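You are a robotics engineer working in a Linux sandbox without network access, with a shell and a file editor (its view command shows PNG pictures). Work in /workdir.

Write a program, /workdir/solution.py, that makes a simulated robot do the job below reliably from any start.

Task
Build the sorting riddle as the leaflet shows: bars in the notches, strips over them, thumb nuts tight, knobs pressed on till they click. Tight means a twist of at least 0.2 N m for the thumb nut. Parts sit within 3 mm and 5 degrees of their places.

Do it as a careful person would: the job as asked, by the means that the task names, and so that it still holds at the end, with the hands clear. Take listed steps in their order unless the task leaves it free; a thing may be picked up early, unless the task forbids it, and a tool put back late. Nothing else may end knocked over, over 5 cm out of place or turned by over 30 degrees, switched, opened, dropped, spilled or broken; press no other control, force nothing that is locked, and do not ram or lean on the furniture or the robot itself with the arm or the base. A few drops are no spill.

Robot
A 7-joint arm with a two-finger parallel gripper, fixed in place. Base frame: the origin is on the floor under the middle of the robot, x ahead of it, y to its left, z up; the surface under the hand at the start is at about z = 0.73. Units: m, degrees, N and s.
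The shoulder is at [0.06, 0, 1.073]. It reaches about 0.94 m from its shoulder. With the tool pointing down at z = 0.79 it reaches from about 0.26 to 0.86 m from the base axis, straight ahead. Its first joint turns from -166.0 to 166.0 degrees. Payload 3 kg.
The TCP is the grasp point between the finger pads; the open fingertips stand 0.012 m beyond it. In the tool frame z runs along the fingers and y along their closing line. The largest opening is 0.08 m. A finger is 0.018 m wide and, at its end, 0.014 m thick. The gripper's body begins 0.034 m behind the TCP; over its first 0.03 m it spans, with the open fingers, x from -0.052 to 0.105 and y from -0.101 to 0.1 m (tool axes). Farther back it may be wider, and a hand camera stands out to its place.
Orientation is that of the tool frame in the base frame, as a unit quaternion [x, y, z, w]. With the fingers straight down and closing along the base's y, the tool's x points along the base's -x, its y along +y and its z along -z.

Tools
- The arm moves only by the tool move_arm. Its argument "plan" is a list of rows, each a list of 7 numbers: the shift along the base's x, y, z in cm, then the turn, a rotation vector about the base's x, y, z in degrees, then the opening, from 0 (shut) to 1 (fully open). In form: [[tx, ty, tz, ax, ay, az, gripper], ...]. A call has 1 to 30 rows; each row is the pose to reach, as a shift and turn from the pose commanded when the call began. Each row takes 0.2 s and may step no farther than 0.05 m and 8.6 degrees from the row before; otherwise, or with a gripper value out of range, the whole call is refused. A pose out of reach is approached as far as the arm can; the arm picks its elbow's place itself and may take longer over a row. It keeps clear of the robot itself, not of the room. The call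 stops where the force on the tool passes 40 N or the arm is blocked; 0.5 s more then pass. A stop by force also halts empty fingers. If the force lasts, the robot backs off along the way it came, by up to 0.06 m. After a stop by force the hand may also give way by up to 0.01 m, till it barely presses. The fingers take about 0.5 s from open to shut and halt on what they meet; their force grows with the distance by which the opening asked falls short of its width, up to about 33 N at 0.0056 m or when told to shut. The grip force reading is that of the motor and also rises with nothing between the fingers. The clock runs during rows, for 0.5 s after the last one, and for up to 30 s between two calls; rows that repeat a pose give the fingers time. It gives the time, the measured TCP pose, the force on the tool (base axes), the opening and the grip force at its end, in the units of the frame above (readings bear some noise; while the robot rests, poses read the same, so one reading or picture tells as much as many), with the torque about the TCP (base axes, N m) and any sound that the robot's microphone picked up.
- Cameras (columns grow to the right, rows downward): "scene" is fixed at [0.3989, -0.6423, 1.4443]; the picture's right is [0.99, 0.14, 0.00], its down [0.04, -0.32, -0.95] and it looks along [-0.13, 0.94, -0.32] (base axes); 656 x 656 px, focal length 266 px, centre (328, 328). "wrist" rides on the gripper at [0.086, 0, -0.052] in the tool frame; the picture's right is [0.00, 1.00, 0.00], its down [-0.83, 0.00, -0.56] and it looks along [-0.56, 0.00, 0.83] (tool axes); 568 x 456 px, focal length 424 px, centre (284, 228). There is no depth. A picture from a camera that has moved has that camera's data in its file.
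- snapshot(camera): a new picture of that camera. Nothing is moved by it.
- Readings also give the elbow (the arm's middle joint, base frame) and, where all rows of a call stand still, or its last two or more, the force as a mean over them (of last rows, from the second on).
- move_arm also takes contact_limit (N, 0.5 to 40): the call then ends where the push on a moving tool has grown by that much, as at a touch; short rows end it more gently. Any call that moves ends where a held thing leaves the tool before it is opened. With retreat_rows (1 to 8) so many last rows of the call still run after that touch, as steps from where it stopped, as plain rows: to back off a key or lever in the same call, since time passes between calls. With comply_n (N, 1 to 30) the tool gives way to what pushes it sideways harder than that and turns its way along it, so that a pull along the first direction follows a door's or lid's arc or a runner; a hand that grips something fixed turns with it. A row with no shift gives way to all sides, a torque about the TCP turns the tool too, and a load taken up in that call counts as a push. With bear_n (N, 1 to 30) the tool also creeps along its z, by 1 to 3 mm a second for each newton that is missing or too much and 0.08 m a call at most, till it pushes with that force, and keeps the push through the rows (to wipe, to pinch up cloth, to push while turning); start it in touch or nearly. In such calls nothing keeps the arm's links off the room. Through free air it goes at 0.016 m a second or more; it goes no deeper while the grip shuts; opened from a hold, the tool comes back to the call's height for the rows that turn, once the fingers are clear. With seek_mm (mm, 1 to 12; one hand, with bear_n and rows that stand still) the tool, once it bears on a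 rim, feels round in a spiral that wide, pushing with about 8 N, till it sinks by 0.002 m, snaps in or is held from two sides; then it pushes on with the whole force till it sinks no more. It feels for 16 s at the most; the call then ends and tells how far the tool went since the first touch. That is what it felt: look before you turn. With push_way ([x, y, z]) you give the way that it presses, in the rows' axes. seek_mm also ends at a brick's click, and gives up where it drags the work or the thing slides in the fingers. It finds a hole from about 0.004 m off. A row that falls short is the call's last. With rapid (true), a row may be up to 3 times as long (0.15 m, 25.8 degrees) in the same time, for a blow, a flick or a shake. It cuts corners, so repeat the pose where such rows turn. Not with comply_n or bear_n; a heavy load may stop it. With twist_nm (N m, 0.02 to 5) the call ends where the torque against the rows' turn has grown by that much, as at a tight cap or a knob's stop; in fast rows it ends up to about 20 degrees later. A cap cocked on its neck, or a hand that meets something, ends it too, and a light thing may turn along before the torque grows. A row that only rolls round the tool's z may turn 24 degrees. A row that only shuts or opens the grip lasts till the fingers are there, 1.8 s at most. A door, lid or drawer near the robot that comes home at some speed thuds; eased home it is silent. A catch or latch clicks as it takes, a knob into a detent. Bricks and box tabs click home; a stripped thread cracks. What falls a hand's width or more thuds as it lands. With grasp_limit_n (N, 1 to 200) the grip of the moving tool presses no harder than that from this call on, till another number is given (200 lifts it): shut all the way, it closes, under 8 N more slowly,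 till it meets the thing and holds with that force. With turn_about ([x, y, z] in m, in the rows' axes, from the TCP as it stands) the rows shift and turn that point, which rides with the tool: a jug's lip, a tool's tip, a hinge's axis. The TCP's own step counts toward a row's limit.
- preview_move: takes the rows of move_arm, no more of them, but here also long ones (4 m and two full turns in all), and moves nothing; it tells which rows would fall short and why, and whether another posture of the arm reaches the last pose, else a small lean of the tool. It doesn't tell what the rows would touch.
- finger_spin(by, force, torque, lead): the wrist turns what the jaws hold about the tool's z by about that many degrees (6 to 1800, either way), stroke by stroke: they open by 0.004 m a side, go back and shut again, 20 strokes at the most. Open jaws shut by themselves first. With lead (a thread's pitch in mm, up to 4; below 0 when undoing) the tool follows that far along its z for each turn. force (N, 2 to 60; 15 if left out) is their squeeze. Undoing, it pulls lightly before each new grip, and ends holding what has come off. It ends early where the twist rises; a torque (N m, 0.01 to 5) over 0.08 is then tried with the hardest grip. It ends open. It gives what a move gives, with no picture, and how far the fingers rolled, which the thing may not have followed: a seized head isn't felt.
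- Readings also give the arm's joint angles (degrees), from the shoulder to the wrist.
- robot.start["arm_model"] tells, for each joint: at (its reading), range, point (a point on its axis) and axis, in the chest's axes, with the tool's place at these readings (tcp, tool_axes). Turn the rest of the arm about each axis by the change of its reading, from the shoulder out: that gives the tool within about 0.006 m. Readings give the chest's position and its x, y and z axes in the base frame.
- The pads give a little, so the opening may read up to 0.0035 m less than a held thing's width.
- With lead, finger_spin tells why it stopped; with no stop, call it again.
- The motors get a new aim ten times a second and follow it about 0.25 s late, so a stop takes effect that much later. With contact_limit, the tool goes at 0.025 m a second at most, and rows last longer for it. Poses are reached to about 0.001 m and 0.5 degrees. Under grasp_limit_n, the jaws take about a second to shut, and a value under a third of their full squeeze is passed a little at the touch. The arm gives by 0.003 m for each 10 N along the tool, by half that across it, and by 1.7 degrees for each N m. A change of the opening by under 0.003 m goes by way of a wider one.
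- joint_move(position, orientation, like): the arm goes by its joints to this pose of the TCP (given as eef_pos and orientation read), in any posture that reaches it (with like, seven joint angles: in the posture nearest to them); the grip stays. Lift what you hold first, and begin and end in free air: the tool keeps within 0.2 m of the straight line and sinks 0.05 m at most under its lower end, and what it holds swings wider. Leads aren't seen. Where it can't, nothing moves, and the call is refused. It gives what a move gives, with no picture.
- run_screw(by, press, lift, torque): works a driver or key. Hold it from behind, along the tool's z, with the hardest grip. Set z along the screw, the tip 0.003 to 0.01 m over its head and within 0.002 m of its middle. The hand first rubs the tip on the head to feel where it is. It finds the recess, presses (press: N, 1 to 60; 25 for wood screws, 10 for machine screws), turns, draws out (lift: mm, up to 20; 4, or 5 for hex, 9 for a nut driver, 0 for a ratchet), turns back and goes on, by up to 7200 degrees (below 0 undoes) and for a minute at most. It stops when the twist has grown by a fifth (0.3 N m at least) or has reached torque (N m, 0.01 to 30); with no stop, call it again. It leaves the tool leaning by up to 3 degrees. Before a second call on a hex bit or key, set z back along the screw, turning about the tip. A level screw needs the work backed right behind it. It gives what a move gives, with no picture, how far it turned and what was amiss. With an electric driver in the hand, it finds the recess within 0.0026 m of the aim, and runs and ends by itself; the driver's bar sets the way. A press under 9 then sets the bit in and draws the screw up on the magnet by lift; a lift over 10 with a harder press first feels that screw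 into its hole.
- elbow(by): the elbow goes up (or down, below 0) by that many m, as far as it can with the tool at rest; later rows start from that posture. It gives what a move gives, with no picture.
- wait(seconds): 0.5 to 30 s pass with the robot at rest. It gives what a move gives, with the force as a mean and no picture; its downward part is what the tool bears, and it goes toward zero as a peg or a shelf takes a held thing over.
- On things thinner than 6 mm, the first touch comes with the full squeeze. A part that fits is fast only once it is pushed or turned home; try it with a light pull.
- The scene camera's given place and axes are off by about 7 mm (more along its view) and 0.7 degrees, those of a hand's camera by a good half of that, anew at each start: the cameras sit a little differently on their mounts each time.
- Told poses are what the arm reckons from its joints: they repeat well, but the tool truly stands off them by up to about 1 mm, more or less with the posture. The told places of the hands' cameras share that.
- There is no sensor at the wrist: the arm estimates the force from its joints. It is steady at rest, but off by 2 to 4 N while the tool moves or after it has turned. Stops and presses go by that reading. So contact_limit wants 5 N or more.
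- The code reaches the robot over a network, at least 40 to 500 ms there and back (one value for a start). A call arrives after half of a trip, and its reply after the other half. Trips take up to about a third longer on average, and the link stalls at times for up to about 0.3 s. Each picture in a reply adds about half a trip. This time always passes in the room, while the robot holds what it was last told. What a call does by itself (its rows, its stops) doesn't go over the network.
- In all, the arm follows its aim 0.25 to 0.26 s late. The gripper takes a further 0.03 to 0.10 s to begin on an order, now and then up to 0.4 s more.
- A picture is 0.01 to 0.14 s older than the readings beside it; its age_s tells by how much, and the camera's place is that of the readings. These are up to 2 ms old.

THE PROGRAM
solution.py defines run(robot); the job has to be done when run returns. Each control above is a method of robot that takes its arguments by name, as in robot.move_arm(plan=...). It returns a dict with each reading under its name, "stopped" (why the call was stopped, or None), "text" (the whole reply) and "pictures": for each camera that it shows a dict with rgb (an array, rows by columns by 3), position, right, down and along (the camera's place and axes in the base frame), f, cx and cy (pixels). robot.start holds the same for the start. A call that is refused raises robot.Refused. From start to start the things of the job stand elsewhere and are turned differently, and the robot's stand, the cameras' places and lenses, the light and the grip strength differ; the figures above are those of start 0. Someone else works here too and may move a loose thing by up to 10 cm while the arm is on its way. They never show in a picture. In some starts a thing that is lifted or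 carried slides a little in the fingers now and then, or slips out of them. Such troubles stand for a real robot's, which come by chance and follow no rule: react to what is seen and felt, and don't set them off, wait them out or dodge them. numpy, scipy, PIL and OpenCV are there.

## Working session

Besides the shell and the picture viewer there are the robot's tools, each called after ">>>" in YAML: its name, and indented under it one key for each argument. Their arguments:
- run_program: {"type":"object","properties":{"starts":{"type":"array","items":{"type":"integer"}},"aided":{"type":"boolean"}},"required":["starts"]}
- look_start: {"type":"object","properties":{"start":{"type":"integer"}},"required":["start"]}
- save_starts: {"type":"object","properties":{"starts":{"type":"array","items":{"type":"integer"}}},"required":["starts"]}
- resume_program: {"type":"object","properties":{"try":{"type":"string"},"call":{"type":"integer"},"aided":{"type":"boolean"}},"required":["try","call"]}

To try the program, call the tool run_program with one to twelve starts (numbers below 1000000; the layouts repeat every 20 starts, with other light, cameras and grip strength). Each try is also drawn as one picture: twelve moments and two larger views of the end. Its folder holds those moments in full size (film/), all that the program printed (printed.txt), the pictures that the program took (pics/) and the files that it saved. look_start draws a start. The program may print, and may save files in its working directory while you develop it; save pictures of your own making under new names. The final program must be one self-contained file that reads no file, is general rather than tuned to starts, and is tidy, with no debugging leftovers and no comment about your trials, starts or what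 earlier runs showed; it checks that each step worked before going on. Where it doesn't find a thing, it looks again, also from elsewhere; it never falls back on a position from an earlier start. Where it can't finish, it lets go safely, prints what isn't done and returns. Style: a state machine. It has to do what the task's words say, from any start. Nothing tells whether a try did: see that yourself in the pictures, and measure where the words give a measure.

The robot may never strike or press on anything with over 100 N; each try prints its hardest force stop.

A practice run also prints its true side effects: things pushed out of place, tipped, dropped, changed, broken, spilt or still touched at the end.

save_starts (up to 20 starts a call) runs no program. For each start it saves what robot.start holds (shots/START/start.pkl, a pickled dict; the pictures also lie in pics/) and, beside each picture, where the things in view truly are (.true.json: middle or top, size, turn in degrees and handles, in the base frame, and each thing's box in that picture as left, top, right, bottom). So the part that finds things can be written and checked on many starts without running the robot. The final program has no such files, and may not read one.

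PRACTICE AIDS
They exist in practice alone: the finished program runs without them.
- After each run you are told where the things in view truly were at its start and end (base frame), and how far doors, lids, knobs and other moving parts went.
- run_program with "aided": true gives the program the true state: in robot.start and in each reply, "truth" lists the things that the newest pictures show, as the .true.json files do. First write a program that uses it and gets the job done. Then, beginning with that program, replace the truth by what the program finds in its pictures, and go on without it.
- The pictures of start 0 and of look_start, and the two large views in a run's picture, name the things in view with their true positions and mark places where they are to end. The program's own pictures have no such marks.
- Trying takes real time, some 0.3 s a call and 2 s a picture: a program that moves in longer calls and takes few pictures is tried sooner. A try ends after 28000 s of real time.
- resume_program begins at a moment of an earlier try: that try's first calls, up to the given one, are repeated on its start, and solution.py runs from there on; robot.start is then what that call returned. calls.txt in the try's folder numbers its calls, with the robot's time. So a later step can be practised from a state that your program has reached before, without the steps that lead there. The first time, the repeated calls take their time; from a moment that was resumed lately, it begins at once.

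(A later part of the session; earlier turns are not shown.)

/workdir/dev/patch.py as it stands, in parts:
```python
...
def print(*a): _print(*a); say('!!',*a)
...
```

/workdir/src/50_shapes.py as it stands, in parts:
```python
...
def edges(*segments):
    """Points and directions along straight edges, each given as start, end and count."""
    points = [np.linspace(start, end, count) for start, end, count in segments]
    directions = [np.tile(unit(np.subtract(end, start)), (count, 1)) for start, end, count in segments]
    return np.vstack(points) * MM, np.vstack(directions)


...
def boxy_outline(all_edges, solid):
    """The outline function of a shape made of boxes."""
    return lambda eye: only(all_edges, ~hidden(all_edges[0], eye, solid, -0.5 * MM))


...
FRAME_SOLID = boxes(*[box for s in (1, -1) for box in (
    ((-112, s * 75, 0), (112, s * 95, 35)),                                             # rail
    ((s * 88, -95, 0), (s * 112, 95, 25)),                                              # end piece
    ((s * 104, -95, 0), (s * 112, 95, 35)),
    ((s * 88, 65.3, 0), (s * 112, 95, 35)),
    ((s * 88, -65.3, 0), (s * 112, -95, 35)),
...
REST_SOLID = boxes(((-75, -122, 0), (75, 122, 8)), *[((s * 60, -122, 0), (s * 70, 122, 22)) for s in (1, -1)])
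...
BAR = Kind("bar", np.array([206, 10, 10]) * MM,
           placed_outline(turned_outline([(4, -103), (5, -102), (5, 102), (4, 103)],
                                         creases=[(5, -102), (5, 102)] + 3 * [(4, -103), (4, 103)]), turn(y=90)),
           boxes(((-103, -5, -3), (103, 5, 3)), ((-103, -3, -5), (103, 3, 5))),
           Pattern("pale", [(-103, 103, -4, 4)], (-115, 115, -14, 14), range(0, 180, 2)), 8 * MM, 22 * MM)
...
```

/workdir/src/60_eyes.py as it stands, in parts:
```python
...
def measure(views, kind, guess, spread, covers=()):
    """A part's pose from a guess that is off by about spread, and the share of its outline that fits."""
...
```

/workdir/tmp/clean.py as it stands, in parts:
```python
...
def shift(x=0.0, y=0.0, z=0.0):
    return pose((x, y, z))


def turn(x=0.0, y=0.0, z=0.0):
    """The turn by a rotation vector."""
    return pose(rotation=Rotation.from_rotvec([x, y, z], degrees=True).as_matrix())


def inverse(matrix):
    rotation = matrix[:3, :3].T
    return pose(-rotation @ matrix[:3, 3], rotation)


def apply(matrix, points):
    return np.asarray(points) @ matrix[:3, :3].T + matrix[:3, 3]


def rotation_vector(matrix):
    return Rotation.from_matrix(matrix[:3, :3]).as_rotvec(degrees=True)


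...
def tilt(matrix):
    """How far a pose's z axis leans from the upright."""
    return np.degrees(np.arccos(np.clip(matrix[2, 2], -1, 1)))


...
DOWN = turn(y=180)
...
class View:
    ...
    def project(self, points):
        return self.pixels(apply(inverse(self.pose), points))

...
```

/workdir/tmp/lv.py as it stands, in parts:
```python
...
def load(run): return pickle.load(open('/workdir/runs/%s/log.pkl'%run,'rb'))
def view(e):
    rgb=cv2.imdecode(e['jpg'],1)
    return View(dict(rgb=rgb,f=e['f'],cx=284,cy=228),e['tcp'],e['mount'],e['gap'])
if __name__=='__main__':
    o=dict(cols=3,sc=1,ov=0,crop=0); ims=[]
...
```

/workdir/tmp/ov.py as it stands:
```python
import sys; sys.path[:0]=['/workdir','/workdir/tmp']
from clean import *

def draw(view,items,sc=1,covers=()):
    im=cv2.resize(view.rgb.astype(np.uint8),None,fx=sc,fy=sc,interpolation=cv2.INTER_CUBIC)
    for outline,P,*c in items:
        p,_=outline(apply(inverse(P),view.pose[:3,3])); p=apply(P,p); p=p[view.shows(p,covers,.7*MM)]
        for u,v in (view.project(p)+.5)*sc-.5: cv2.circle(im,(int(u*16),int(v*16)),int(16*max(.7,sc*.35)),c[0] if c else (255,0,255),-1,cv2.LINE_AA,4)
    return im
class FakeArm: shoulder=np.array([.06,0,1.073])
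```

>>> run_program:
  starts: [0,2,4,5,6,7]

```text
start 0: the program ran to its end; ended at 878 s after 491 calls; force stops 0; side effects: none; picture: runs/022_start0/film.png
truly, at the start (base frame, m): aluminium bar middle [0.214, 0.517, 0.753], turned 45.0 degrees; aluminium bar middle [0.247, 0.527, 0.753], turned 45.0 degrees; aluminium bar middle [0.279, 0.536, 0.753], turned 45.0 degrees; aluminium bar middle [0.312, 0.545, 0.753], turned 45.0 degrees; aluminium bar middle [0.345, 0.555, 0.753], turned 45.0 degrees; aluminium bar middle [0.377, 0.564, 0.753], turned 45.0 degrees; aluminium bar middle [0.41, 0.573, 0.753], turned 45.0 degrees; clamp strip middle [0.797, 0.008, 0.735], turned 125.0 degrees; clamp strip middle [0.533, 0.135, 0.735], turned 48.0 degrees; thumb nut middle [0.772, 0.248, 0.737], turned -27.0 degrees; thumb nut middle [0.855, 0.142, 0.737], turned 79.0 degrees; thumb nut middle [0.884, 0.186, 0.737], turned 155.0 degrees; thumb nut middle [0.559, 0.041, 0.737], turned -70.0 degrees; red knob middle [0.691, 0.21, 0.747], turned -76.0 degrees; red knob middle [0.74, 0.319, 0.747], turned -119.0 degrees; bar rest middle [0.312, 0.545, 0.741], turned -74.0 degrees
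truly, at the end (base frame, m): aluminium bar middle [0.586, 0.415, 0.761], turned -136.0 degrees; aluminium bar middle [0.515, 0.345, 0.761], turned 44.0 degrees; aluminium bar middle [0.529, 0.359, 0.76], turned 147.0 degrees; aluminium bar middle [0.544, 0.373, 0.761], turned -136.0 degrees; aluminium bar middle [0.558, 0.387, 0.761], turned 44.0 degrees; aluminium bar middle [0.572, 0.401, 0.761], turned -136.0 degrees; aluminium bar middle [0.601, 0.429, 0.76], turned -135.0 degrees; clamp strip middle [0.487, 0.459, 0.771], turned -136.0 degrees; clamp strip middle [0.627, 0.316, 0.771], turned -136.0 degrees; thumb nut middle [0.688, 0.375, 0.783], turned -58.0 degrees; thumb nut middle [0.548, 0.518, 0.783], turned -129.0 degrees; thumb nut middle [0.566, 0.256, 0.783], turned -54.0 degrees; thumb nut middle [0.427, 0.399, 0.783], turned -63.0 degrees; red knob middle [0.497, 0.328, 0.783], turned -46.0 degrees; red knob middle [0.618, 0.447, 0.783], turned -104.0 degrees; riddle frame middle [0.557, 0.387, 0.757], turned -46.0 degrees
thumb nut 1: the part is not where it was
The riddle is built.
real 893 s

start 2: the program ran to its end; ended at 819 s after 464 calls; force stops 0; side effects: none; picture: runs/022_start2/film.png
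truly, at the start (base frame, m): aluminium bar middle [0.288, 0.496, 0.753], turned 0.0 degrees; aluminium bar middle [0.318, 0.512, 0.753], turned 0.0 degrees; aluminium bar middle [0.348, 0.528, 0.753], turned 0.0 degrees; aluminium bar middle [0.378, 0.544, 0.753], turned 0.0 degrees; aluminium bar middle [0.408, 0.56, 0.753], turned 0.0 degrees; aluminium bar middle [0.438, 0.576, 0.753], turned 0.0 degrees; aluminium bar middle [0.468, 0.592, 0.753], turned 0.0 degrees; clamp strip middle [0.807, -0.035, 0.735], turned -154.0 degrees; clamp strip middle [0.707, 0.197, 0.735], turned 41.0 degrees; thumb nut middle [0.469, 0.225, 0.737], turned 27.0 degrees; thumb nut middle [0.545, 0.032, 0.737], turned -14.0 degrees; thumb nut middle [0.507, 0.18, 0.737], turned -126.0 degrees; thumb nut middle [0.716, 0.04, 0.737], turned 83.0 degrees; red knob middle [0.895, 0.296, 0.747], turned 79.0 degrees; red knob middle [0.785, 0.153, 0.747], turned 116.0 degrees; bar rest middle [0.378, 0.544, 0.741], turned -62.0 degrees
truly, at the end (base frame, m): aluminium bar middle [0.593, 0.352, 0.76], turned -135.0 degrees; aluminium bar middle [0.565, 0.324, 0.76], turned 142.0 degrees; aluminium bar middle [0.551, 0.31, 0.76], turned 143.0 degrees; aluminium bar middle [0.579, 0.338, 0.76], turned -135.0 degrees; aluminium bar middle [0.622, 0.38, 0.761], turned -135.0 degrees; aluminium bar middle [0.608, 0.366, 0.76], turned -135.0 degrees; aluminium bar middle [0.636, 0.395, 0.761], turned -135.0 degrees; clamp strip middle [0.523, 0.423, 0.771], turned 44.0 degrees; clamp strip middle [0.663, 0.281, 0.771], turned 45.0 degrees; thumb nut middle [0.583, 0.483, 0.783], turned -29.0 degrees; thumb nut middle [0.462, 0.364, 0.783], turned -8.0 degrees; thumb nut middle [0.603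, 0.222, 0.783], turned -90.0 degrees; thumb nut middle [0.724, 0.341, 0.783], turned 67.0 degrees; red knob middle [0.653, 0.412, 0.783], turned -101.0 degrees; red knob middle [0.533, 0.293, 0.783], turned 131.0 degrees; riddle frame middle [0.593, 0.352, 0.757], turned -45.0 degrees
The riddle is built.
real 852 s

start 4: the program ran to its end; ended at 894 s after 451 calls; force stops 0; side effects: none; picture: runs/022_start4/film.png
truly, at the start (base frame, m): aluminium bar middle [0.196, 0.61, 0.753], turned 0.0 degrees; aluminium bar middle [0.213, 0.639, 0.753], turned 0.0 degrees; aluminium bar middle [0.231, 0.668, 0.753], turned 0.0 degrees; aluminium bar middle [0.248, 0.697, 0.753], turned 0.0 degrees; aluminium bar middle [0.266, 0.726, 0.753], turned 0.0 degrees; aluminium bar middle [0.283, 0.755, 0.753], turned 0.0 degrees; aluminium bar middle [0.301, 0.785, 0.753], turned 0.0 degrees; clamp strip middle [0.329, 0.404, 0.735], turned 148.0 degrees; clamp strip middle [0.469, 0.222, 0.735], turned -82.0 degrees; thumb nut middle [0.773, 0.318, 0.737], turned -53.0 degrees; thumb nut middle [0.58, 0.367, 0.737], turned -152.0 degrees; thumb nut middle [0.631, 0.399, 0.737], turned -169.0 degrees; thumb nut middle [0.523, 0.31, 0.737], turned 23.0 degrees; red knob middle [0.673, 0.47, 0.747], turned 122.0 degrees; red knob middle [0.658, 0.309, 0.747], turned 10.0 degrees
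truly, at the end (base frame, m): aluminium bar middle [0.494, 0.536, 0.761], turned 45.0 degrees; aluminium bar middle [0.479, 0.521, 0.761], turned -135.0 degrees; aluminium bar middle [0.451, 0.493, 0.761], turned -135.0 degrees; aluminium bar middle [0.436, 0.48, 0.761], turned 45.0 degrees; aluminium bar middle [0.465, 0.507, 0.761], turned 45.0 degrees; aluminium bar middle [0.422, 0.466, 0.761], turned 45.0 degrees; aluminium bar middle [0.408, 0.452, 0.761], turned 45.0 degrees; clamp strip middle [0.521, 0.422, 0.771], turned 45.0 degrees; clamp strip middle [0.381, 0.564, 0.771], turned 45.0 degrees; thumb nut middle [0.46, 0.362, 0.783], turned -170.0 degrees; thumb nut middle [0.441, 0.624, 0.783], turned -155.0 degrees; thumb nut middle [0.32, 0.505, 0.783], turned 179.0 degrees; thumb nut middle [0.582, 0.482, 0.783], turned 6.0 degrees; red knob middle [0.512, 0.553, 0.783], turned -103.0 degrees; red knob middle [0.39, 0.434, 0.783], turned 39.0 degrees; riddle frame middle [0.451, 0.493, 0.757], turned -45.0 degrees
The riddle is built.
real 976 s

start 5: the program ran to its end; ended at 808 s after 437 calls; force stops 1, the hardest at 40 N; side effects: none; picture: runs/022_start5/film.png
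truly, at the start (base frame, m): aluminium bar middle [0.136, 0.688, 0.753], turned 0.0 degrees; aluminium bar middle [0.163, 0.709, 0.753], turned 0.0 degrees; aluminium bar middle [0.189, 0.73, 0.753], turned 0.0 degrees; aluminium bar middle [0.216, 0.751, 0.753], turned 0.0 degrees; aluminium bar middle [0.242, 0.773, 0.753], turned 0.0 degrees; aluminium bar middle [0.269, 0.794, 0.753], turned 0.0 degrees; aluminium bar middle [0.296, 0.815, 0.753], turned 0.0 degrees; clamp strip middle [0.178, 0.462, 0.735], turned 106.0 degrees; clamp strip middle [0.532, 0.183, 0.735], turned 137.0 degrees; thumb nut middle [0.352, 0.314, 0.737], turned -55.0 degrees; thumb nut middle [0.794, 0.339, 0.737], turned 131.0 degrees; thumb nut middle [0.577, 0.565, 0.737], turned -19.0 degrees; thumb nut middle [0.65, 0.49, 0.737], turned -127.0 degrees; red knob middle [0.609, 0.45, 0.747], turned 111.0 degrees; red knob middle [0.328, 0.434, 0.747], turned -102.0 degrees; riddle frame middle [0.38, 0.564, 0.757], turned -45.0 degrees
truly, at the end (base frame, m): 
bar 5: it stands 6.3 mm too high
thumb nut 4: the nut could not be turned (stopped in row 22: the force on the tool passed its limit at 40 N (the readings are from after the stop); the commanded pose is now the measured one)
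thumb nut 4: no grip is in reach and clear
thumb nut 4: there is no clear path
Gave up: there is no clear path. Not done: thumb nut 4, knob 1, knob 2.
real 926 s

start 6: the program ran to its end; ended at 1036 s after 486 calls; force stops 0; side effects: none; picture: runs/022_start6/film.png
truly, at the start (base frame, m): aluminium bar middle [0.163, 0.608, 0.753], turned 0.0 degrees; aluminium bar middle [0.194, 0.623, 0.753], turned 0.0 degrees; aluminium bar middle [0.224, 0.637, 0.753], turned 0.0 degrees; aluminium bar middle [0.255, 0.652, 0.753], turned 0.0 degrees; aluminium bar middle [0.286, 0.667, 0.753], turned 0.0 degrees; aluminium bar middle [0.316, 0.682, 0.753], turned 0.0 degrees; aluminium bar middle [0.347, 0.696, 0.753], turned 0.0 degrees; clamp strip middle [0.578, 0.266, 0.735], turned 36.0 degrees; clamp strip middle [0.606, 0.162, 0.735], turned -134.0 degrees; thumb nut middle [0.695, 0.408, 0.737], turned 159.0 degrees; thumb nut middle [0.404, 0.366, 0.737], turned -21.0 degrees; thumb nut middle [0.743, 0.235, 0.737], turned -41.0 degrees; thumb nut middle [0.76, 0.289, 0.737], turned 51.0 degrees; red knob middle [0.613, 0.609, 0.747], turned 102.0 degrees; red knob middle [0.823, 0.413, 0.747], turned -106.0 degrees; bar rest middle [0.255, 0.652, 0.741], turned -64.0 degrees
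truly, at the end (base frame, m): aluminium bar middle [0.565, 0.536, 0.76], turned -55.0 degrees; aluminium bar middle [0.536, 0.507, 0.76], turned -135.0 degrees; aluminium bar middle [0.55, 0.522, 0.761], turned -136.0 degrees; aluminium bar middle [0.493, 0.466, 0.761], turned -136.0 degrees; aluminium bar middle [0.479, 0.452, 0.761], turned -136.0 degrees; aluminium bar middle [0.522, 0.494, 0.761], turned -136.0 degrees; aluminium bar middle [0.508, 0.48, 0.761], turned -136.0 degrees; clamp strip middle [0.592, 0.422, 0.771], turned -136.0 degrees; clamp strip middle [0.452, 0.565, 0.771], turned 44.0 degrees; thumb nut middle [0.391, 0.506, 0.783], turned 131.0 degrees; thumb nut middle [0.652, 0.482, 0.783], turned 165.0 degrees; thumb nut middle [0.513, 0.624, 0.783], turned -44.0 degrees; thumb nut middle [0.531, 0.363, 0.783], turned 20.0 degrees; red knob middle [0.461, 0.434, 0.783], turned -111.0 degrees; red knob middle [0.582, 0.553, 0.783], turned 76.0 degrees; riddle frame middle [0.522, 0.494, 0.757], turned -46.0 degrees
The riddle is built.
real 1102 s

start 7: the program ran to its end; ended at 340 s after 245 calls; force stops 1, the hardest at 40 N; side effects: none; picture: runs/022_start7/film.png
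truly, at the start (base frame, m): aluminium bar middle [0.241, 0.576, 0.753], turned 0.0 degrees; aluminium bar middle [0.275, 0.583, 0.753], turned 0.0 degrees; aluminium bar middle [0.308, 0.589, 0.753], turned 0.0 degrees; aluminium bar middle [0.341, 0.596, 0.753], turned 0.0 degrees; aluminium bar middle [0.374, 0.603, 0.753], turned 0.0 degrees; aluminium bar middle [0.408, 0.61, 0.753], turned 0.0 degrees; aluminium bar middle [0.441, 0.617, 0.753], turned 0.0 degrees; clamp strip middle [0.66, 0.26, 0.735], turned 43.0 degrees; clamp strip middle [0.749, 0.256, 0.735], turned 43.0 degrees; thumb nut middle [0.442, 0.259, 0.737], turned -100.0 degrees; thumb nut middle [0.925, 0.15, 0.737], turned 68.0 degrees; thumb nut middle [0.549, 0.051, 0.737], turned 21.0 degrees; thumb nut middle [0.774, 0.192, 0.737], turned 48.0 degrees; red knob middle [0.875, 0.25, 0.747], turned -150.0 degrees; red knob middle [0.664, 0.111, 0.747], turned 80.0 degrees; riddle frame middle [0.557, 0.388, 0.757], turned -45.0 degrees
truly, at the end (base frame, m): aluminium bar middle [0.544, 0.374, 0.761], turned -135.0 degrees; aluminium bar middle [0.558, 0.388, 0.761], turned -135.0 degrees; aluminium bar middle [0.572, 0.402, 0.761], turned -135.0 degrees; aluminium bar middle [0.515, 0.346, 0.761], turned 45.0 degrees; aluminium bar middle [0.53, 0.36, 0.761], turned -135.0 degrees; aluminium bar middle [0.586, 0.416, 0.761], turned -135.0 degrees; aluminium bar middle [0.6, 0.431, 0.761], turned -135.0 degrees; clamp strip middle [0.652, 0.269, 0.735], turned 45.0 degrees; clamp strip middle [0.488, 0.459, 0.771], turned -135.0 degrees; thumb nut middle [0.442, 0.259, 0.737], turned -100.0 degrees; thumb nut middle [0.925, 0.15, 0.737], turned 68.0 degrees; thumb nut middle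 [0.549, 0.051, 0.737], turned 21.0 degrees; thumb nut middle [0.774, 0.192, 0.737], turned 48.0 degrees; red knob middle [0.875, 0.25, 0.747], turned -150.0 degrees; red knob middle [0.664, 0.111, 0.747], turned 80.0 degrees; riddle frame middle [0.558, 0.388, 0.757], turned -45.0 degrees
clamp strip 2: the part is not in the fingers
clamp strip 2: the part is not in the fingers
clamp strip 2: the part is not in the fingers
Gave up: the part is not in the fingers. Not done: clamp strip 2, thumb nut 1, thumb nut 2, thumb nut 3, thumb nut 4, knob 1, knob 2.
real 260 s
```

```bash
cd /workdir; sed -n '/pick thumb nut 4/,$p' runs/022_start5/trace.txt | cut -c1-175 | head -24; echo; grep -B16 -A1 -m1 '!! bar 5' runs/022_start5/trace.txt | cut -c1-130; echo; sed -n '/pick clamp strip 2/,$p' runs/022_start7/trace.txt | cut -c1-150 | head -22; grep -h twist runs/022_start{0,2,4}/trace.txt | cut -c1-170
```

```text
  651 pick thumb nut 4 t764
  657    fit thumb nut v48 n1 [ 0.8  0.  -0.1] [-0.  0.  0.] 0.93
  661    held [-0.5  0.   7.9] [ 0.3 -9.9  0.1] gap 0.0273 41.8 polar [ 24.8  -1.4  -9.8 170.1] stretch 0.700
  661 park thumb nut 4 t768
  669    fit thumb nut v49 n1 [0.4 0.3 0. ] [-0.1 -0.1  0. ] 0.98
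  672    stop r 7: touch [] [744.2 288.6 744.6] F [0.5 0.  0.8] gap 0.0273
  673 pick thumb nut 4 t776
  679    fit thumb nut v50 n1 [-0.3 -0.5 -0. ] [0. 0. 0.] 0.98
  683    held [-0.5  0.   7.6] [-0.1  0.   0.3] gap 0.0269 42.3 polar [ 22.8  -0.    0.2 125. ] stretch 0.666
  683 carry thumb nut 4 t780
  687 line_up thumb nut 4 t783
  688    fit thumb nut v51 n1 [-0.1  0.2 -0.2] [ 0.1 -0.   0. ] 0.98
  688    frame [ 0.3  0.3 -0.1] -0.1
  691 start_nut thumb nut 4 t786
  693    stop r 8: touch [] [389.6 433.8 796.7] F [-0.2 -0.7  2.5] gap 0.0266
  693    lowered to 6.0 F [-0.2 -0.7  2.5]
  696 tighten thumb nut 4 t795
  756    stop r 22: the force on the tool passed its limit at 40 N (the readings are from after the stop [] [389.2 433.9 791.5] F [2.2 0.4 2.8] gap 0.0269
  756 !! thumb nut 4: the nut could not be turned (stopped in row 22: the force on the tool passed its limit at 40 N (the readings are from after the stop); the commanded pose
  756 recover thumb nut 4 t891
  758 search thumb nut 4 t892
  766    fit thumb nut v53 n2 [-5.3 -0.2 -0. ] [-0. -0.  0.] 0.44
  766    fit thumb nut v53 n2 [-2.8 -4.3 -0. ] [-0. -0.  0.] 0.46
  766    fit thumb nut v53 n2 [-5.7 -1.8 -0.2] [0. 0. 0.] 0.47

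  173 pick bar 5 t147
  177    fit bar v23 n1 [ 0.1  1.2 -0. ] [ 0.  -0.   0.5] 0.97
  180    held [-37.4   0.    7.7] [ 0.3 -0.1  0.1] gap 0.0088 42.1 polar [81.5 -0.1 -0.3 46.9] stretch 0.587
  180 carry bar 5 t150
  184 line_up bar 5 t153
  185    fit bar v24 n1 [1.9 0.2 0.1] [-0.   0.2 -0.1] 0.78
  185    fit bar v24 n1 [-0.3 -0.2  1.3] [-0.  -0.3 -0.4] 0.64
  185    frame [-0.1 -0.  -0.1] 0.02
  189 lay_bar bar 5 t157
  190    stop r 7: touch [] [395.1 523.3 777.7] F [-0.2 -0.6  0.7] gap 0.0088
  190    lowered to 10.1 F [-0.2 -0.6  0.7]
  192 check_seat bar 5 t160
  194    frame [0.3 0.2 0. ] 0.05
  194    fit bar v25 n1 [ 0.1 -0.4  0.7] [ 0.   0.1 -0.1] 0.86
  194 feel_top bar 5 t161
  197    stop r 6: touch [] [366.4 550.9 783.4] F [-1.5 -0.5  1.2] gap 0.0
  198 !! bar 5: it stands 6.3 mm too high
  198 nudge_bar bar 5 t163

  282 pick clamp strip 2 t229
  290    fit clamp strip v36 n1 [-0.6  0.1 -0.3] [-0.  -0.1 -0. ] 0.93
  294 !! clamp strip 2: the part is not in the fingers
  294 recover clamp strip 2 t235
  296 search clamp strip 2 t236
  304    fit clamp strip v38 n2 [-1.5 -0.7 -1.5] [-0.  -0.   0.9] 0.97
  304    fit clamp strip v38 n2 [-12.6  -0.6  -1.2] [-0.1 -0.3 -1.2] 0.50
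  304    fit clamp strip v38 n2 [15.4 -0.3 -1.5] [-0.   0.2  1. ] 0.57
  304    fit clamp strip v38 n2 [-0.4  0.   0. ] [0. 0. 0.] 0.00
  304    fit clamp strip v38 n2 [ 3.5  0.1 -0.1] [ 0.  -0.  -1.6] 0.40
  304    fit clamp strip v38 n2 [-4.6  3.2 -0.1] [-0.   0.   2.6] 0.20
  304    fit clamp strip v38 n2 [-0. -1.  0.] [0. 0. 1.] 0.00
  304    fit clamp strip v38 n2 [-2.1  1.4 -0. ] [ 0.  -0.2 -0. ] 0.61
  304 pick clamp strip 2 t241
  312    fit clamp strip v39 n1 [ 0.1  0.2 -0.2] [-0.   0.  -0.1] 0.97
  316 !! clamp strip 2: the part is not in the fingers
  316 recover clamp strip 2 t247
  318 search clamp strip 2 t248
  329    fit clamp strip v41 n2 [-1.   1.  -0.5] [-0.  -0.1 -0.2] 0.83
  329    fit clamp strip v41 n2 [-12.6  -0.5  -0.2] [-0.  -0.1 -0.3] 0.42
  329    fit clamp strip v41 n2 [16.2 -0.7 -0.5] [-0.   0.1 -0.1] 0.46
  329    fit clamp strip v41 n2 [0.2 0.  0. ] [0. 0. 0.] 0.00
  444    twist 30 27.1:0.35 27.4:0.29 25.5:0.08 27.1:0.27 27.1:0.28 26.0:0.09 25.5:0.65 26.9:0.34 27.4:0.41 26.9:0.25 25.5:0.08 33.6:0.39 33.6:0.17
  546    twist 22 26.7:0.18 26.2:0.32 27.4:0.41 25.8:0.08 25.8:0.58 26.9:0.43 27.4:0.41 26.9:0.30 25.5:0.08 26.2:0.64 27.1:0.62 34.0:0.33 34.0:0.15
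  673    twist 22 26.9:0.03 26.9:0.09 27.4:0.01 25.3:-0.07 26.5:0.55 27.1:0.26 27.1:-0.03 26.2:0.12 25.5:0.45 26.7:0.48 27.4:0.27 34.3:-0.01 34.3:0.04
  801    twist 22 27.1:0.03 27.1:0.11 27.4:0.35 25.3:0.00 26.7:0.47 27.1:0.31 27.1:0.17 26.2:0.16 25.5:0.61 26.9:0.50 27.4:0.35 34.3:0.18 34.3:0.17
  409    twist 22 25.4:-0.25 25.6:-0.23 26.5:0.07 27.1:-0.21 26.0:-0.41 25.8:0.29 27.1:-0.11 27.3:-0.14 26.9:-0.24 25.6:-0.43 26.2:0.09 34.2:-0.27 34.2:-0.40
  512    twist 22 25.4:-0.13 25.4:-0.15 26.5:-0.15 27.1:-0.10 26.0:-0.24 25.8:0.27 27.1:0.06 27.3:-0.12 26.9:-0.32 25.6:-0.56 26.5:0.01 34.2:-0.22 34.2:-0.20
  614    twist 22 27.1:-0.23 27.1:-0.23 27.1:-0.42 26.7:-0.10 27.3:0.10 27.3:-0.30 26.5:-0.16 25.6:0.19 27.1:-0.02 27.5:0.02 27.1:-0.38 34.0:-0.42 34.0:-0.37
  714    twist 22 27.3:-0.09 27.3:-0.23 27.3:-0.09 26.5:-0.19 27.3:0.06 27.5:0.01 26.7:-0.17 25.6:0.14 26.9:0.08 27.3:0.01 27.3:-0.12 34.0:-0.17 34.0:-0.07
  470    twist 30 27.3:-0.01 27.3:0.03 25.5:-0.12 27.3:0.03 26.9:0.00 25.9:-0.18 25.9:0.33 26.9:0.14 27.3:-0.02 26.9:-0.25 25.5:-0.35 33.6:-0.21 33.6:-0.23
  585    twist 22 26.9:-0.24 26.9:-0.31 27.3:-0.32 25.5:-0.20 26.2:0.29 27.3:0.12 27.3:0.07 26.2:-0.42 25.5:0.24 26.6:0.19 27.3:0.01 34.3:-0.23 34.3:-0.24
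  697    twist 22 26.6:-0.42 25.5:-0.34 27.3:-0.28 25.9:0.18 26.9:0.14 27.3:-0.08 26.9:-0.35 25.9:-0.36 26.2:0.25 27.3:-0.23 27.3:-0.32 34.3:-0.47 34.3:-0.53
  808    twist 22 26.6:-0.02 26.2:-0.25 27.3:-0.16 25.9:-0.07 26.9:0.15 27.3:0.07 26.9:-0.02 25.5:-0.36 25.9:0.38 26.9:0.14 27.3:-0.07 34.3:-0.20 34.3:-0.35
```

```bash
cd /workdir && grep 'stop.*limit' runs/022_start7/trace.txt | cut -c1-200; tail -n 4 runs/022_start7/trace.txt | cut -c1-200;  python3 tmp/lv.py tmp/o.png 022_start7:36,38,39 022_start5:24,25,26 ov=2; cd tmp; python3 - <<'EOF'
from lv import *
np.set_printoptions(precision=1,suppress=True)
L=load('022_start7')
for i in (36,39,42):
    e=L[i]; P=[P for k,P,s,c in e['parts'] if c][0]; d=inverse(P)@e['tcp']; print(d[:3,3]*1000,tilt(e['tcp']@DOWN),e['gap'],(inverse(e['frame'])@P)[:3,3]*1000)
EOF
```

```text
  338    stop r 1: the force on the tool passed its limit at 40 N (the readings are from after the stop) [] [635.8 244.6 754.6] F [ 1.3 -2.4  2. ] gap 0.0
  334    fit clamp strip v42 n1 [ 0.5  0.3 -0.3] [-0.1 -0.1  0. ] 0.96
  338    stop r 1: the force on the tool passed its limit at 40 N (the readings are from after the stop) [] [635.8 244.6 754.6] F [ 1.3 -2.4  2. ] gap 0.0
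  338 !! clamp strip 2: the part is not in the fingers
  340 !! Gave up: the part is not in the fingers. Not done: clamp strip 2, thumb nut 1, thumb nut 2, thumb nut 3, thumb nut 4, knob 1, knob 2.
[-29.8  -3.1  48.9] 19.098562591142645 0.036 [-162.3   18.1    4.4]
[29.  -2.7 49.5] 18.90489311790521 0.036 [-151.6   18.     3.7]
[-29.2  -3.3  49.1] 19.152148243567694 0.036 [-148.9   17.2    4.7]
```

View /workdir/tmp/o.png

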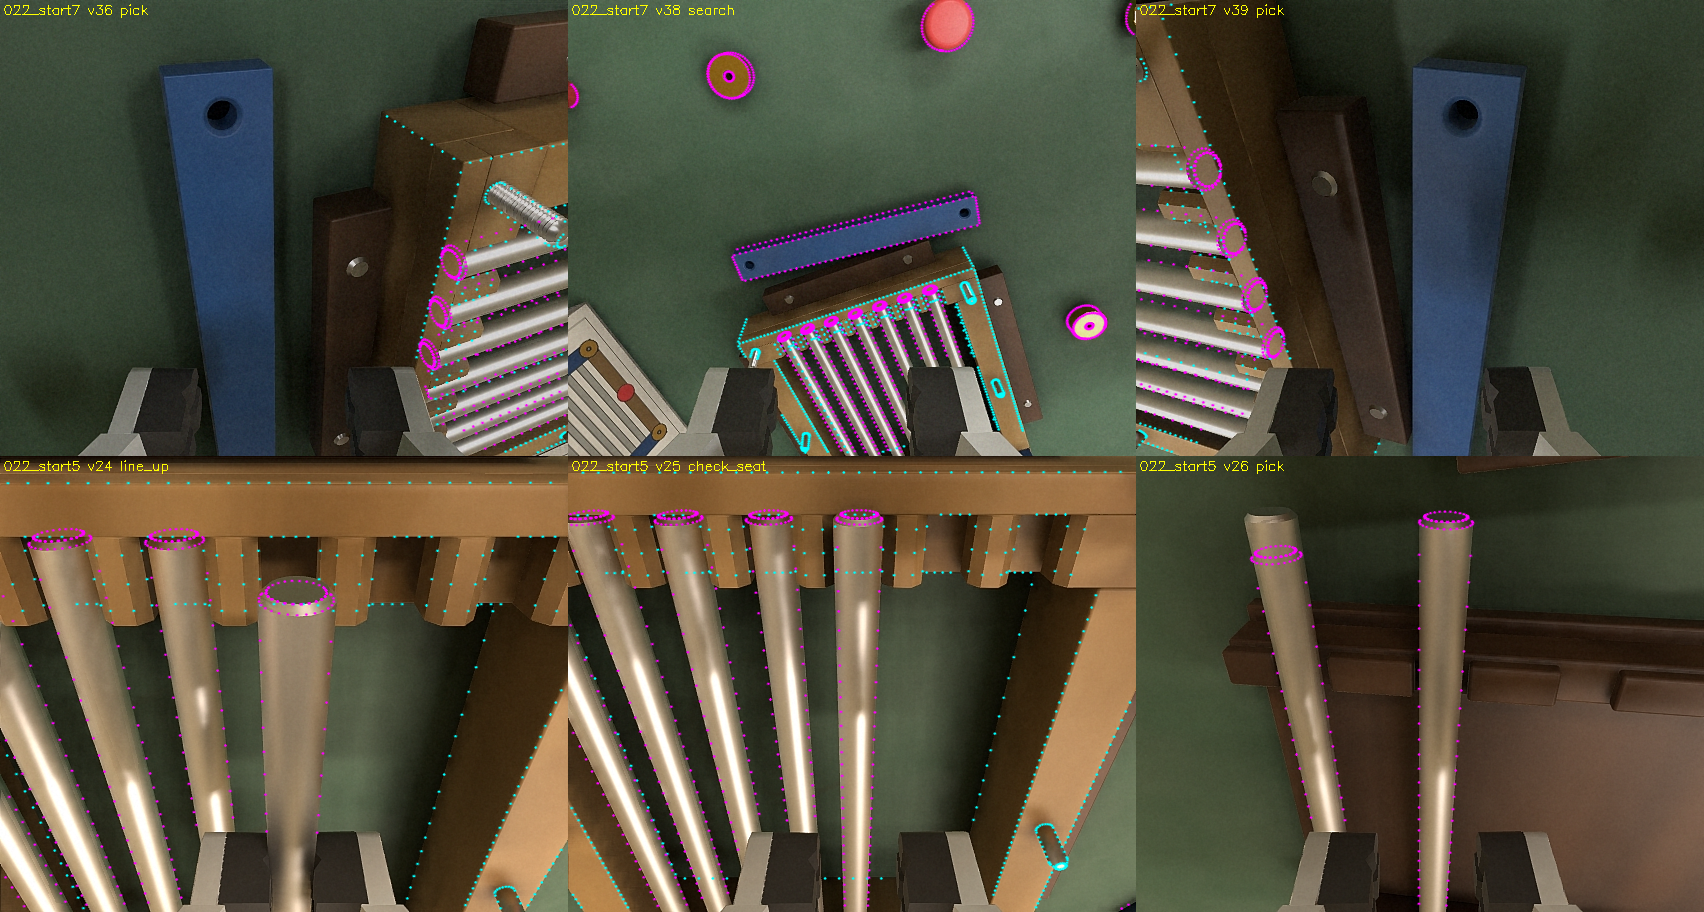

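```bash
cd /workdir/tmp && cat > b7.py <<'EOF'
from lv import *
import itertools
def wire(solid):
    segs=[]
    for lo,hi in solid*1000:
        for ax in range(3):
            for a,b in itertools.product((0,1),repeat=2):
                p=lo.copy(); o=[i for i in range(3) if i!=ax]; p[o[0]]=(lo,hi)[a][o[0]]; p[o[1]]=(lo,hi)[b][o[1]]; q=p.copy(); q[ax]=hi[ax]
                segs.append((p,q,int((hi[ax]-lo[ax])/3)+2))
    return boxy_outline(edges(*segs),solid)
if __name__=='__main__':
    bat=FRAME_SOLID[[i for i,b in enumerate(FRAME_SOLID) if abs(b[1,2]-.014)<1e-6]]
    L=load('022_start7'); ims=[]
    for i in (36,9): v=view(L[i]); v.mount=L[20]['mount']; ims.append(draw(v,[(wire(bat),L[max(i,11)]['frame'])],1.1))
    L=load('022_start5'); e=L[24]; im=draw(view(e),[(BAR.outline,e['tcp']@L[25]['held'] if L[25]['held'] is not None else [P for k,P,s,c in e['parts'] if c][0])][:0],5)[450:450+502,500:500+625]; ims.append(im)
    ims.append(draw(view(L[26]),[(wire(REST_SOLID),L[26]['rest'])],1.1))
    L=load('022_start0')
    for i in (0,1,2,3,4,5,6):
        v=view(L[i]); v.mount=L[20]['mount']
        if np.abs(v.project(L[11]['rest'][:3,3])-[284,200]).max()<170: ims.append(draw(v,[(wire(REST_SOLID),L[11]['rest'])],1.1)); break
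    ims.append(draw(view(L[11]),[(wire(REST_SOLID),L[11]['rest'])],1.1))
    cv2.imwrite('/workdir/tmp/o.png',np.vstack([np.hstack(ims[i:i+3]) for i in range(0,len(ims),3)])[...,::-1])
EOF
python3 b7.py;  python3 - <<'EOF'
import json,glob
for f in glob.glob('/workdir/shots/0/pics/*.true.json'):
    d=json.load(open(f)); d=d if isinstance(d,list) else d.get('things',d)
    print([t for t in d if 'rest' in t['name']], {t['name'] for t in d})
EOF
```

```text
[{'name': 'bar rest', 'centre': [0.312, 0.545, 0.741], 'size': [0.15, 0.244, 0.022], 'yaw': -74.0, 'tilt': 0, 'foot_top_z': [0.73, 0.752], 'box': [320, 0, 534, 190]}] {'clamp strip', 'bar rest', 'thumb nut', 'aluminium bar', 'red knob'}
[{'name': 'bar rest', 'centre': [0.312, 0.545, 0.741], 'size': [0.15, 0.244, 0.022], 'yaw': -74.0, 'tilt': 0, 'foot_top_z': [0.73, 0.752], 'box': [322, 372, 375, 393]}] {'clamp strip', 'bar rest', 'thumb nut', 'aluminium bar', 'red knob'}
```

View /workdir/tmp/o.png

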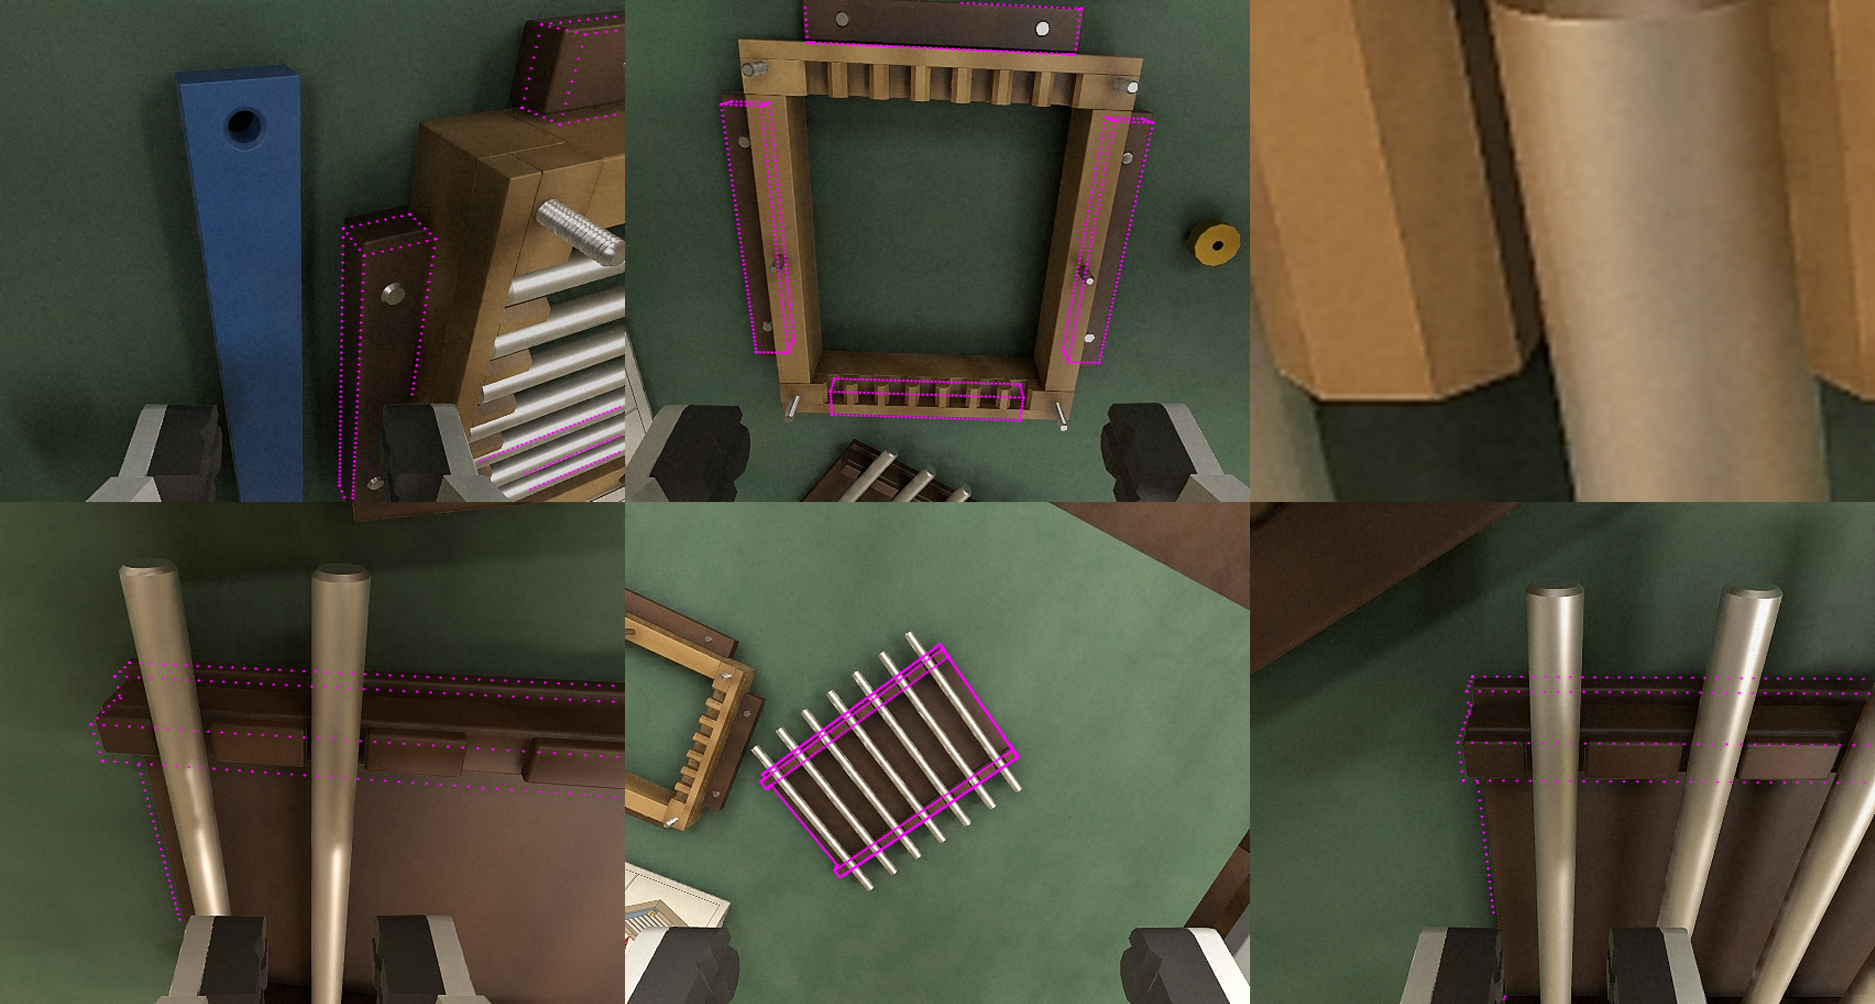

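```bash
cd /workdir/tmp && cat > b8.py <<'EOF'
from lv import *
import glob
np.set_printoptions(precision=1,suppress=True)
R=[]
for run in sorted(glob.glob('/workdir/runs/02[2-9]_*')):
    run=run.split('/')[-1]
    try: L=load(run)
    except Exception: continue
    for i,e in enumerate(L):
        if e['state']=='line_up' and e['seat'].startswith('bar'):
            v=view(e); P=e['tcp']@e['held']; C,sh=measure([v],BAR,P,(2,.8,.3,0,.3,.5)); R.append((sh,run,i,v,P,C))
R.sort(key=lambda r:r[0]); ims=[]
print(len(R),' '.join('%.1f/%.0f'%((inverse(P)@C)[0,3]*1000,sh*100) for sh,run,i,v,P,C in R[:60]))
for sh,run,i,v,P,C in R[:6]:
    im=draw(v,[(BAR.outline,C)],4); u,w=(v.project(apply(C,[-.103,0,0]))*4).astype(int); im=np.pad(im,((300,300),(300,300),(0,0)))[w+150:w+450,u+100:u+500].copy()
    cv2.putText(im,'%s v%d %.2f'%(run,i,sh),(3,14),0,0.5,(255,255,0),1); ims.append(im)
cv2.imwrite('/workdir/tmp/o.png',np.vstack([np.hstack(ims[i:i+3]) for i in range(0,len(ims),3)])[...,::-1])
EOF
python3 b8.py
```

```text
42 1.9/78 1.0/85 0.1/91 -0.6/92 0.2/93 0.3/94 0.2/95 -0.0/95 0.2/96 -1.2/96 -0.1/96 0.1/96 0.3/96 0.2/96 0.1/96 0.2/97 0.0/97 0.0/97 -0.1/97 -0.3/97 0.0/98 0.2/98 0.2/98 0.2/98 0.3/99 -0.2/99 -1.2/99 -0.1/99 -1.3/99 0.1/99 -0.4/99 -1.1/100 -1.3/100 -0.2/100 -0.5/100 -0.1/100 -1.3/100 -0.1/100 -1.0/100 -1.3/100 -1.5/100 -1.3/100
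```

View /workdir/tmp/o.png

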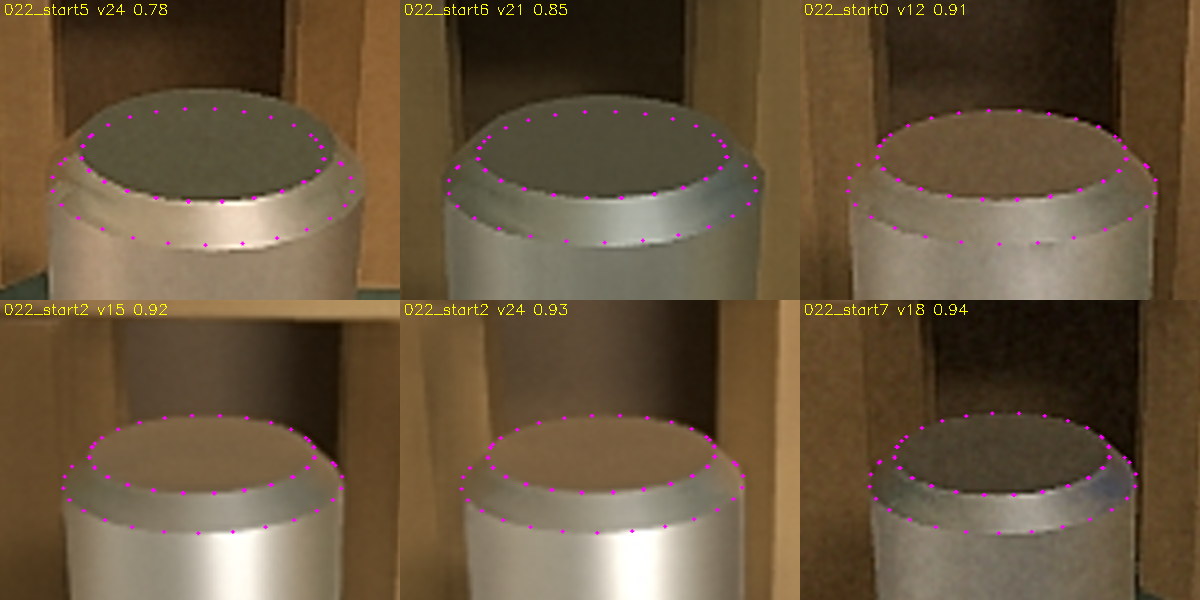

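```bash
cd /workdir/tmp && cat > b9.py <<'EOF'
from lv import *
np.set_printoptions(precision=1,suppress=True)
for run,i in (('022_start5',24),('022_start6',21),('022_start0',12),('022_start2',15)):
    L=load(run); e=L[i]; v=view(e); P=e['tcp']@e['held']; piv=shift(*(inverse(P)@e['tcp'])[:3,3]*[1,0,0]); R=[]
    for pitch in range(-9,10,3):
        G=P@piv@turn(y=pitch)@inverse(piv)
        C,sh=measure([v],BAR,G,(2,.8,2,0,2,.5)); d=inverse(P@piv)@C@piv; R.append((sh,pitch,d[:3,3]*1000,rotation_vector(d)))
    print(run,i,e['gap']); 
    for r in sorted(R,key=lambda r:-r[0])[:3]: print('   %.2f'%r[0],*r[1:])
EOF
python3 b9.py; cd ..; grep -B7 -A10 'fit bar v21' runs/022_start6/trace.txt | cut -c1-120;  grep -h 'fit \(clamp\|thumb\|knob\)' runs/022_start{5,6}/trace.txt | awk '$NF<0.88' | head -20; grep -h 'lowered' runs/022*/trace.txt | awk '{printf "%s ",$4}'
```

```text
022_start5 24 0.0088
   0.99 3 [ 0.1  0.2 -0.3] [-0.   3.5 -0.1]
   0.80 -3 [2.8 0.4 1.7] [-0.  -2.6  0.4]
   0.79 0 [ 3.   0.2 -0.7] [ 0.  -0.8  0.3]
022_start6 21 0.0086
   0.99 3 [-0.2  0.3 -0.3] [-0.   3.7 -0.2]
   0.99 6 [-0.3  0.3 -0.7] [-0.   4.  -0.2]
   0.79 -9 [-3.1  0.1  0.7] [ -0.  -12.1   0.5]
022_start0 12 0.0085
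   0.95 -6 [0.1 0.4 1.2] [-0.  -1.1  0. ]
   0.90 0 [ 0.1  0.4 -0. ] [-0.  -0.1  0. ]
   0.75 3 [-1.2  0.4 -1.9] [-0.   3.5 -0.1]
022_start2 15 0.0088
   1.00 3 [-0.5 -0.4 -0.6] [0.  0.3 0.1]
   0.92 -3 [-0.6 -0.3  0.5] [-0.  -0.5  0.2]
   0.92 0 [-0.6 -0.4  0.1] [ 0.  -0.2  0.2]
  177 feel_top bar 3 t144
  182    stop r 7: touch [] [535.9 508.1 778. ] F [-0.6  2.1  1.8] gap 0.0
  184 pick bar 4 t147
  188    fit bar v20 n1 [ 0.2  0.7 -0. ] [ 0.  -0.   0.2] 0.93
  193    held [-36.8   0.    8.1] [ 0.1 -0.1  0.3] gap 0.0086 45.1 polar [67.3 -0.  -0.2 48.6] stretch 0.624
  193 carry bar 4 t151
  197 line_up bar 4 t154
  198    fit bar v21 n1 [1.  0.2 0.3] [-0.   0.7 -0.2] 0.85
  198    frame [ 0.1 -0.1  0.1] -0.11
  203 lay_bar bar 4 t159
  205    stop r 7: touch [] [549.4 468.5 777.9] F [ 0.9 -0.7  1.8] gap 0.0086
  205    lowered to 10.3 F [ 0.9 -0.7  1.8]
  208 check_seat bar 4 t163
  209    frame [-0.2 -0.1 -0.1] 0.08
  209    fit bar v22 n1 [-1.  0. -0.] [-0. -0. -0.] 1.00
  209 feel_top bar 4 t164
  214    stop r 7: touch [] [522.4 494.1 777.8] F [-0.2  0.7  2.7] gap 0.0
  216 pick bar 5 t167
  766    fit thumb nut v53 n2 [-5.3 -0.2 -0. ] [-0. -0.  0.] 0.44
  766    fit thumb nut v53 n2 [-2.8 -4.3 -0. ] [-0. -0.  0.] 0.46
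  766    fit thumb nut v53 n2 [-5.7 -1.8 -0.2] [0. 0. 0.] 0.47
  766    fit thumb nut v53 n2 [-3.3 -1.1 -0.1] [-0.  0.  0.] 0.57
  766    fit thumb nut v53 n2 [ 2.1 -4.4  0. ] [-0.  0.  0.] 0.51
  766    fit thumb nut v53 n2 [4.8 5.7 0.1] [0. 0. 0.] 0.61
  766    fit thumb nut v53 n2 [ 2.6 -0.3 -0.3] [0. 0. 0.] 0.47
  766    fit thumb nut v53 n2 [-4.   0.8  0.3] [ 0. -0.  0.] 0.83
  766    fit thumb nut v53 n2 [-0.4  1.6  0. ] [0. 0. 0.] 0.00
  766    fit thumb nut v53 n2 [2.  3.2 0. ] [0. 0. 0.] 0.00
  798    fit thumb nut v60 n7 [-2.9 -3.6  0.3] [0. 0. 0.] 0.32
  798    fit thumb nut v60 n7 [ 2.8 -1.2  0. ] [0. 0. 0.] 0.00
  798    fit thumb nut v60 n7 [ 1.6 -3.9 -0.1] [-0. -0.  0.] 0.39
  798    fit thumb nut v60 n7 [-2.8 -0.4  0. ] [0. 0. 0.] 0.00
  798    fit thumb nut v60 n7 [-1.6  0.   0. ] [0. 0. 0.] 0.00
  798    fit thumb nut v60 n7 [-5.2 -1.6  0. ] [0. 0. 0.] 0.00
  798    fit thumb nut v60 n7 [-1.2 -0.4  0. ] [0. 0. 0.] 0.00
  798    fit thumb nut v60 n7 [-6.6 -5.6 -0.2] [0. 0. 0.] 0.34
  798    fit thumb nut v60 n7 [-2.  -6.   0.1] [ 0. -0.  0.] 0.58
  798    fit thumb nut v60 n7 [-3.3 -4.1  0.2] [ 0. -0.  0.] 0.54
9.4 8.6 9.4 9.1 8.6 9.2 10.6 -0.2 -0.3 5.4 6.2 5.8 6.3 1.7 1.4 10.7 9.6 8.9 9.4 9.8 10.3 11.0 0.1 0.7 5.9 6.1 5.8 6.4 1.4 1.3 11.0 10.3 10.1 10.1 10.9 10.3 10.2 0.6 0.6 5.6 6.0 6.0 7.8 -0.1 -0.1 10.6 9.7 10.3 9.8 10.1 10.4 12.1 -0.0 -0.4 5.7 8.8 5.7 6.0 10.2 9.8 9.3 10.3 9.5 9.4 10.2 4.5 0.7 -0.4 5.5 8.4 5.8 9.4 0.1 1.2 10.5 9.4 9.0 9.1 9.6 9.9 10.4 -0.3 
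```

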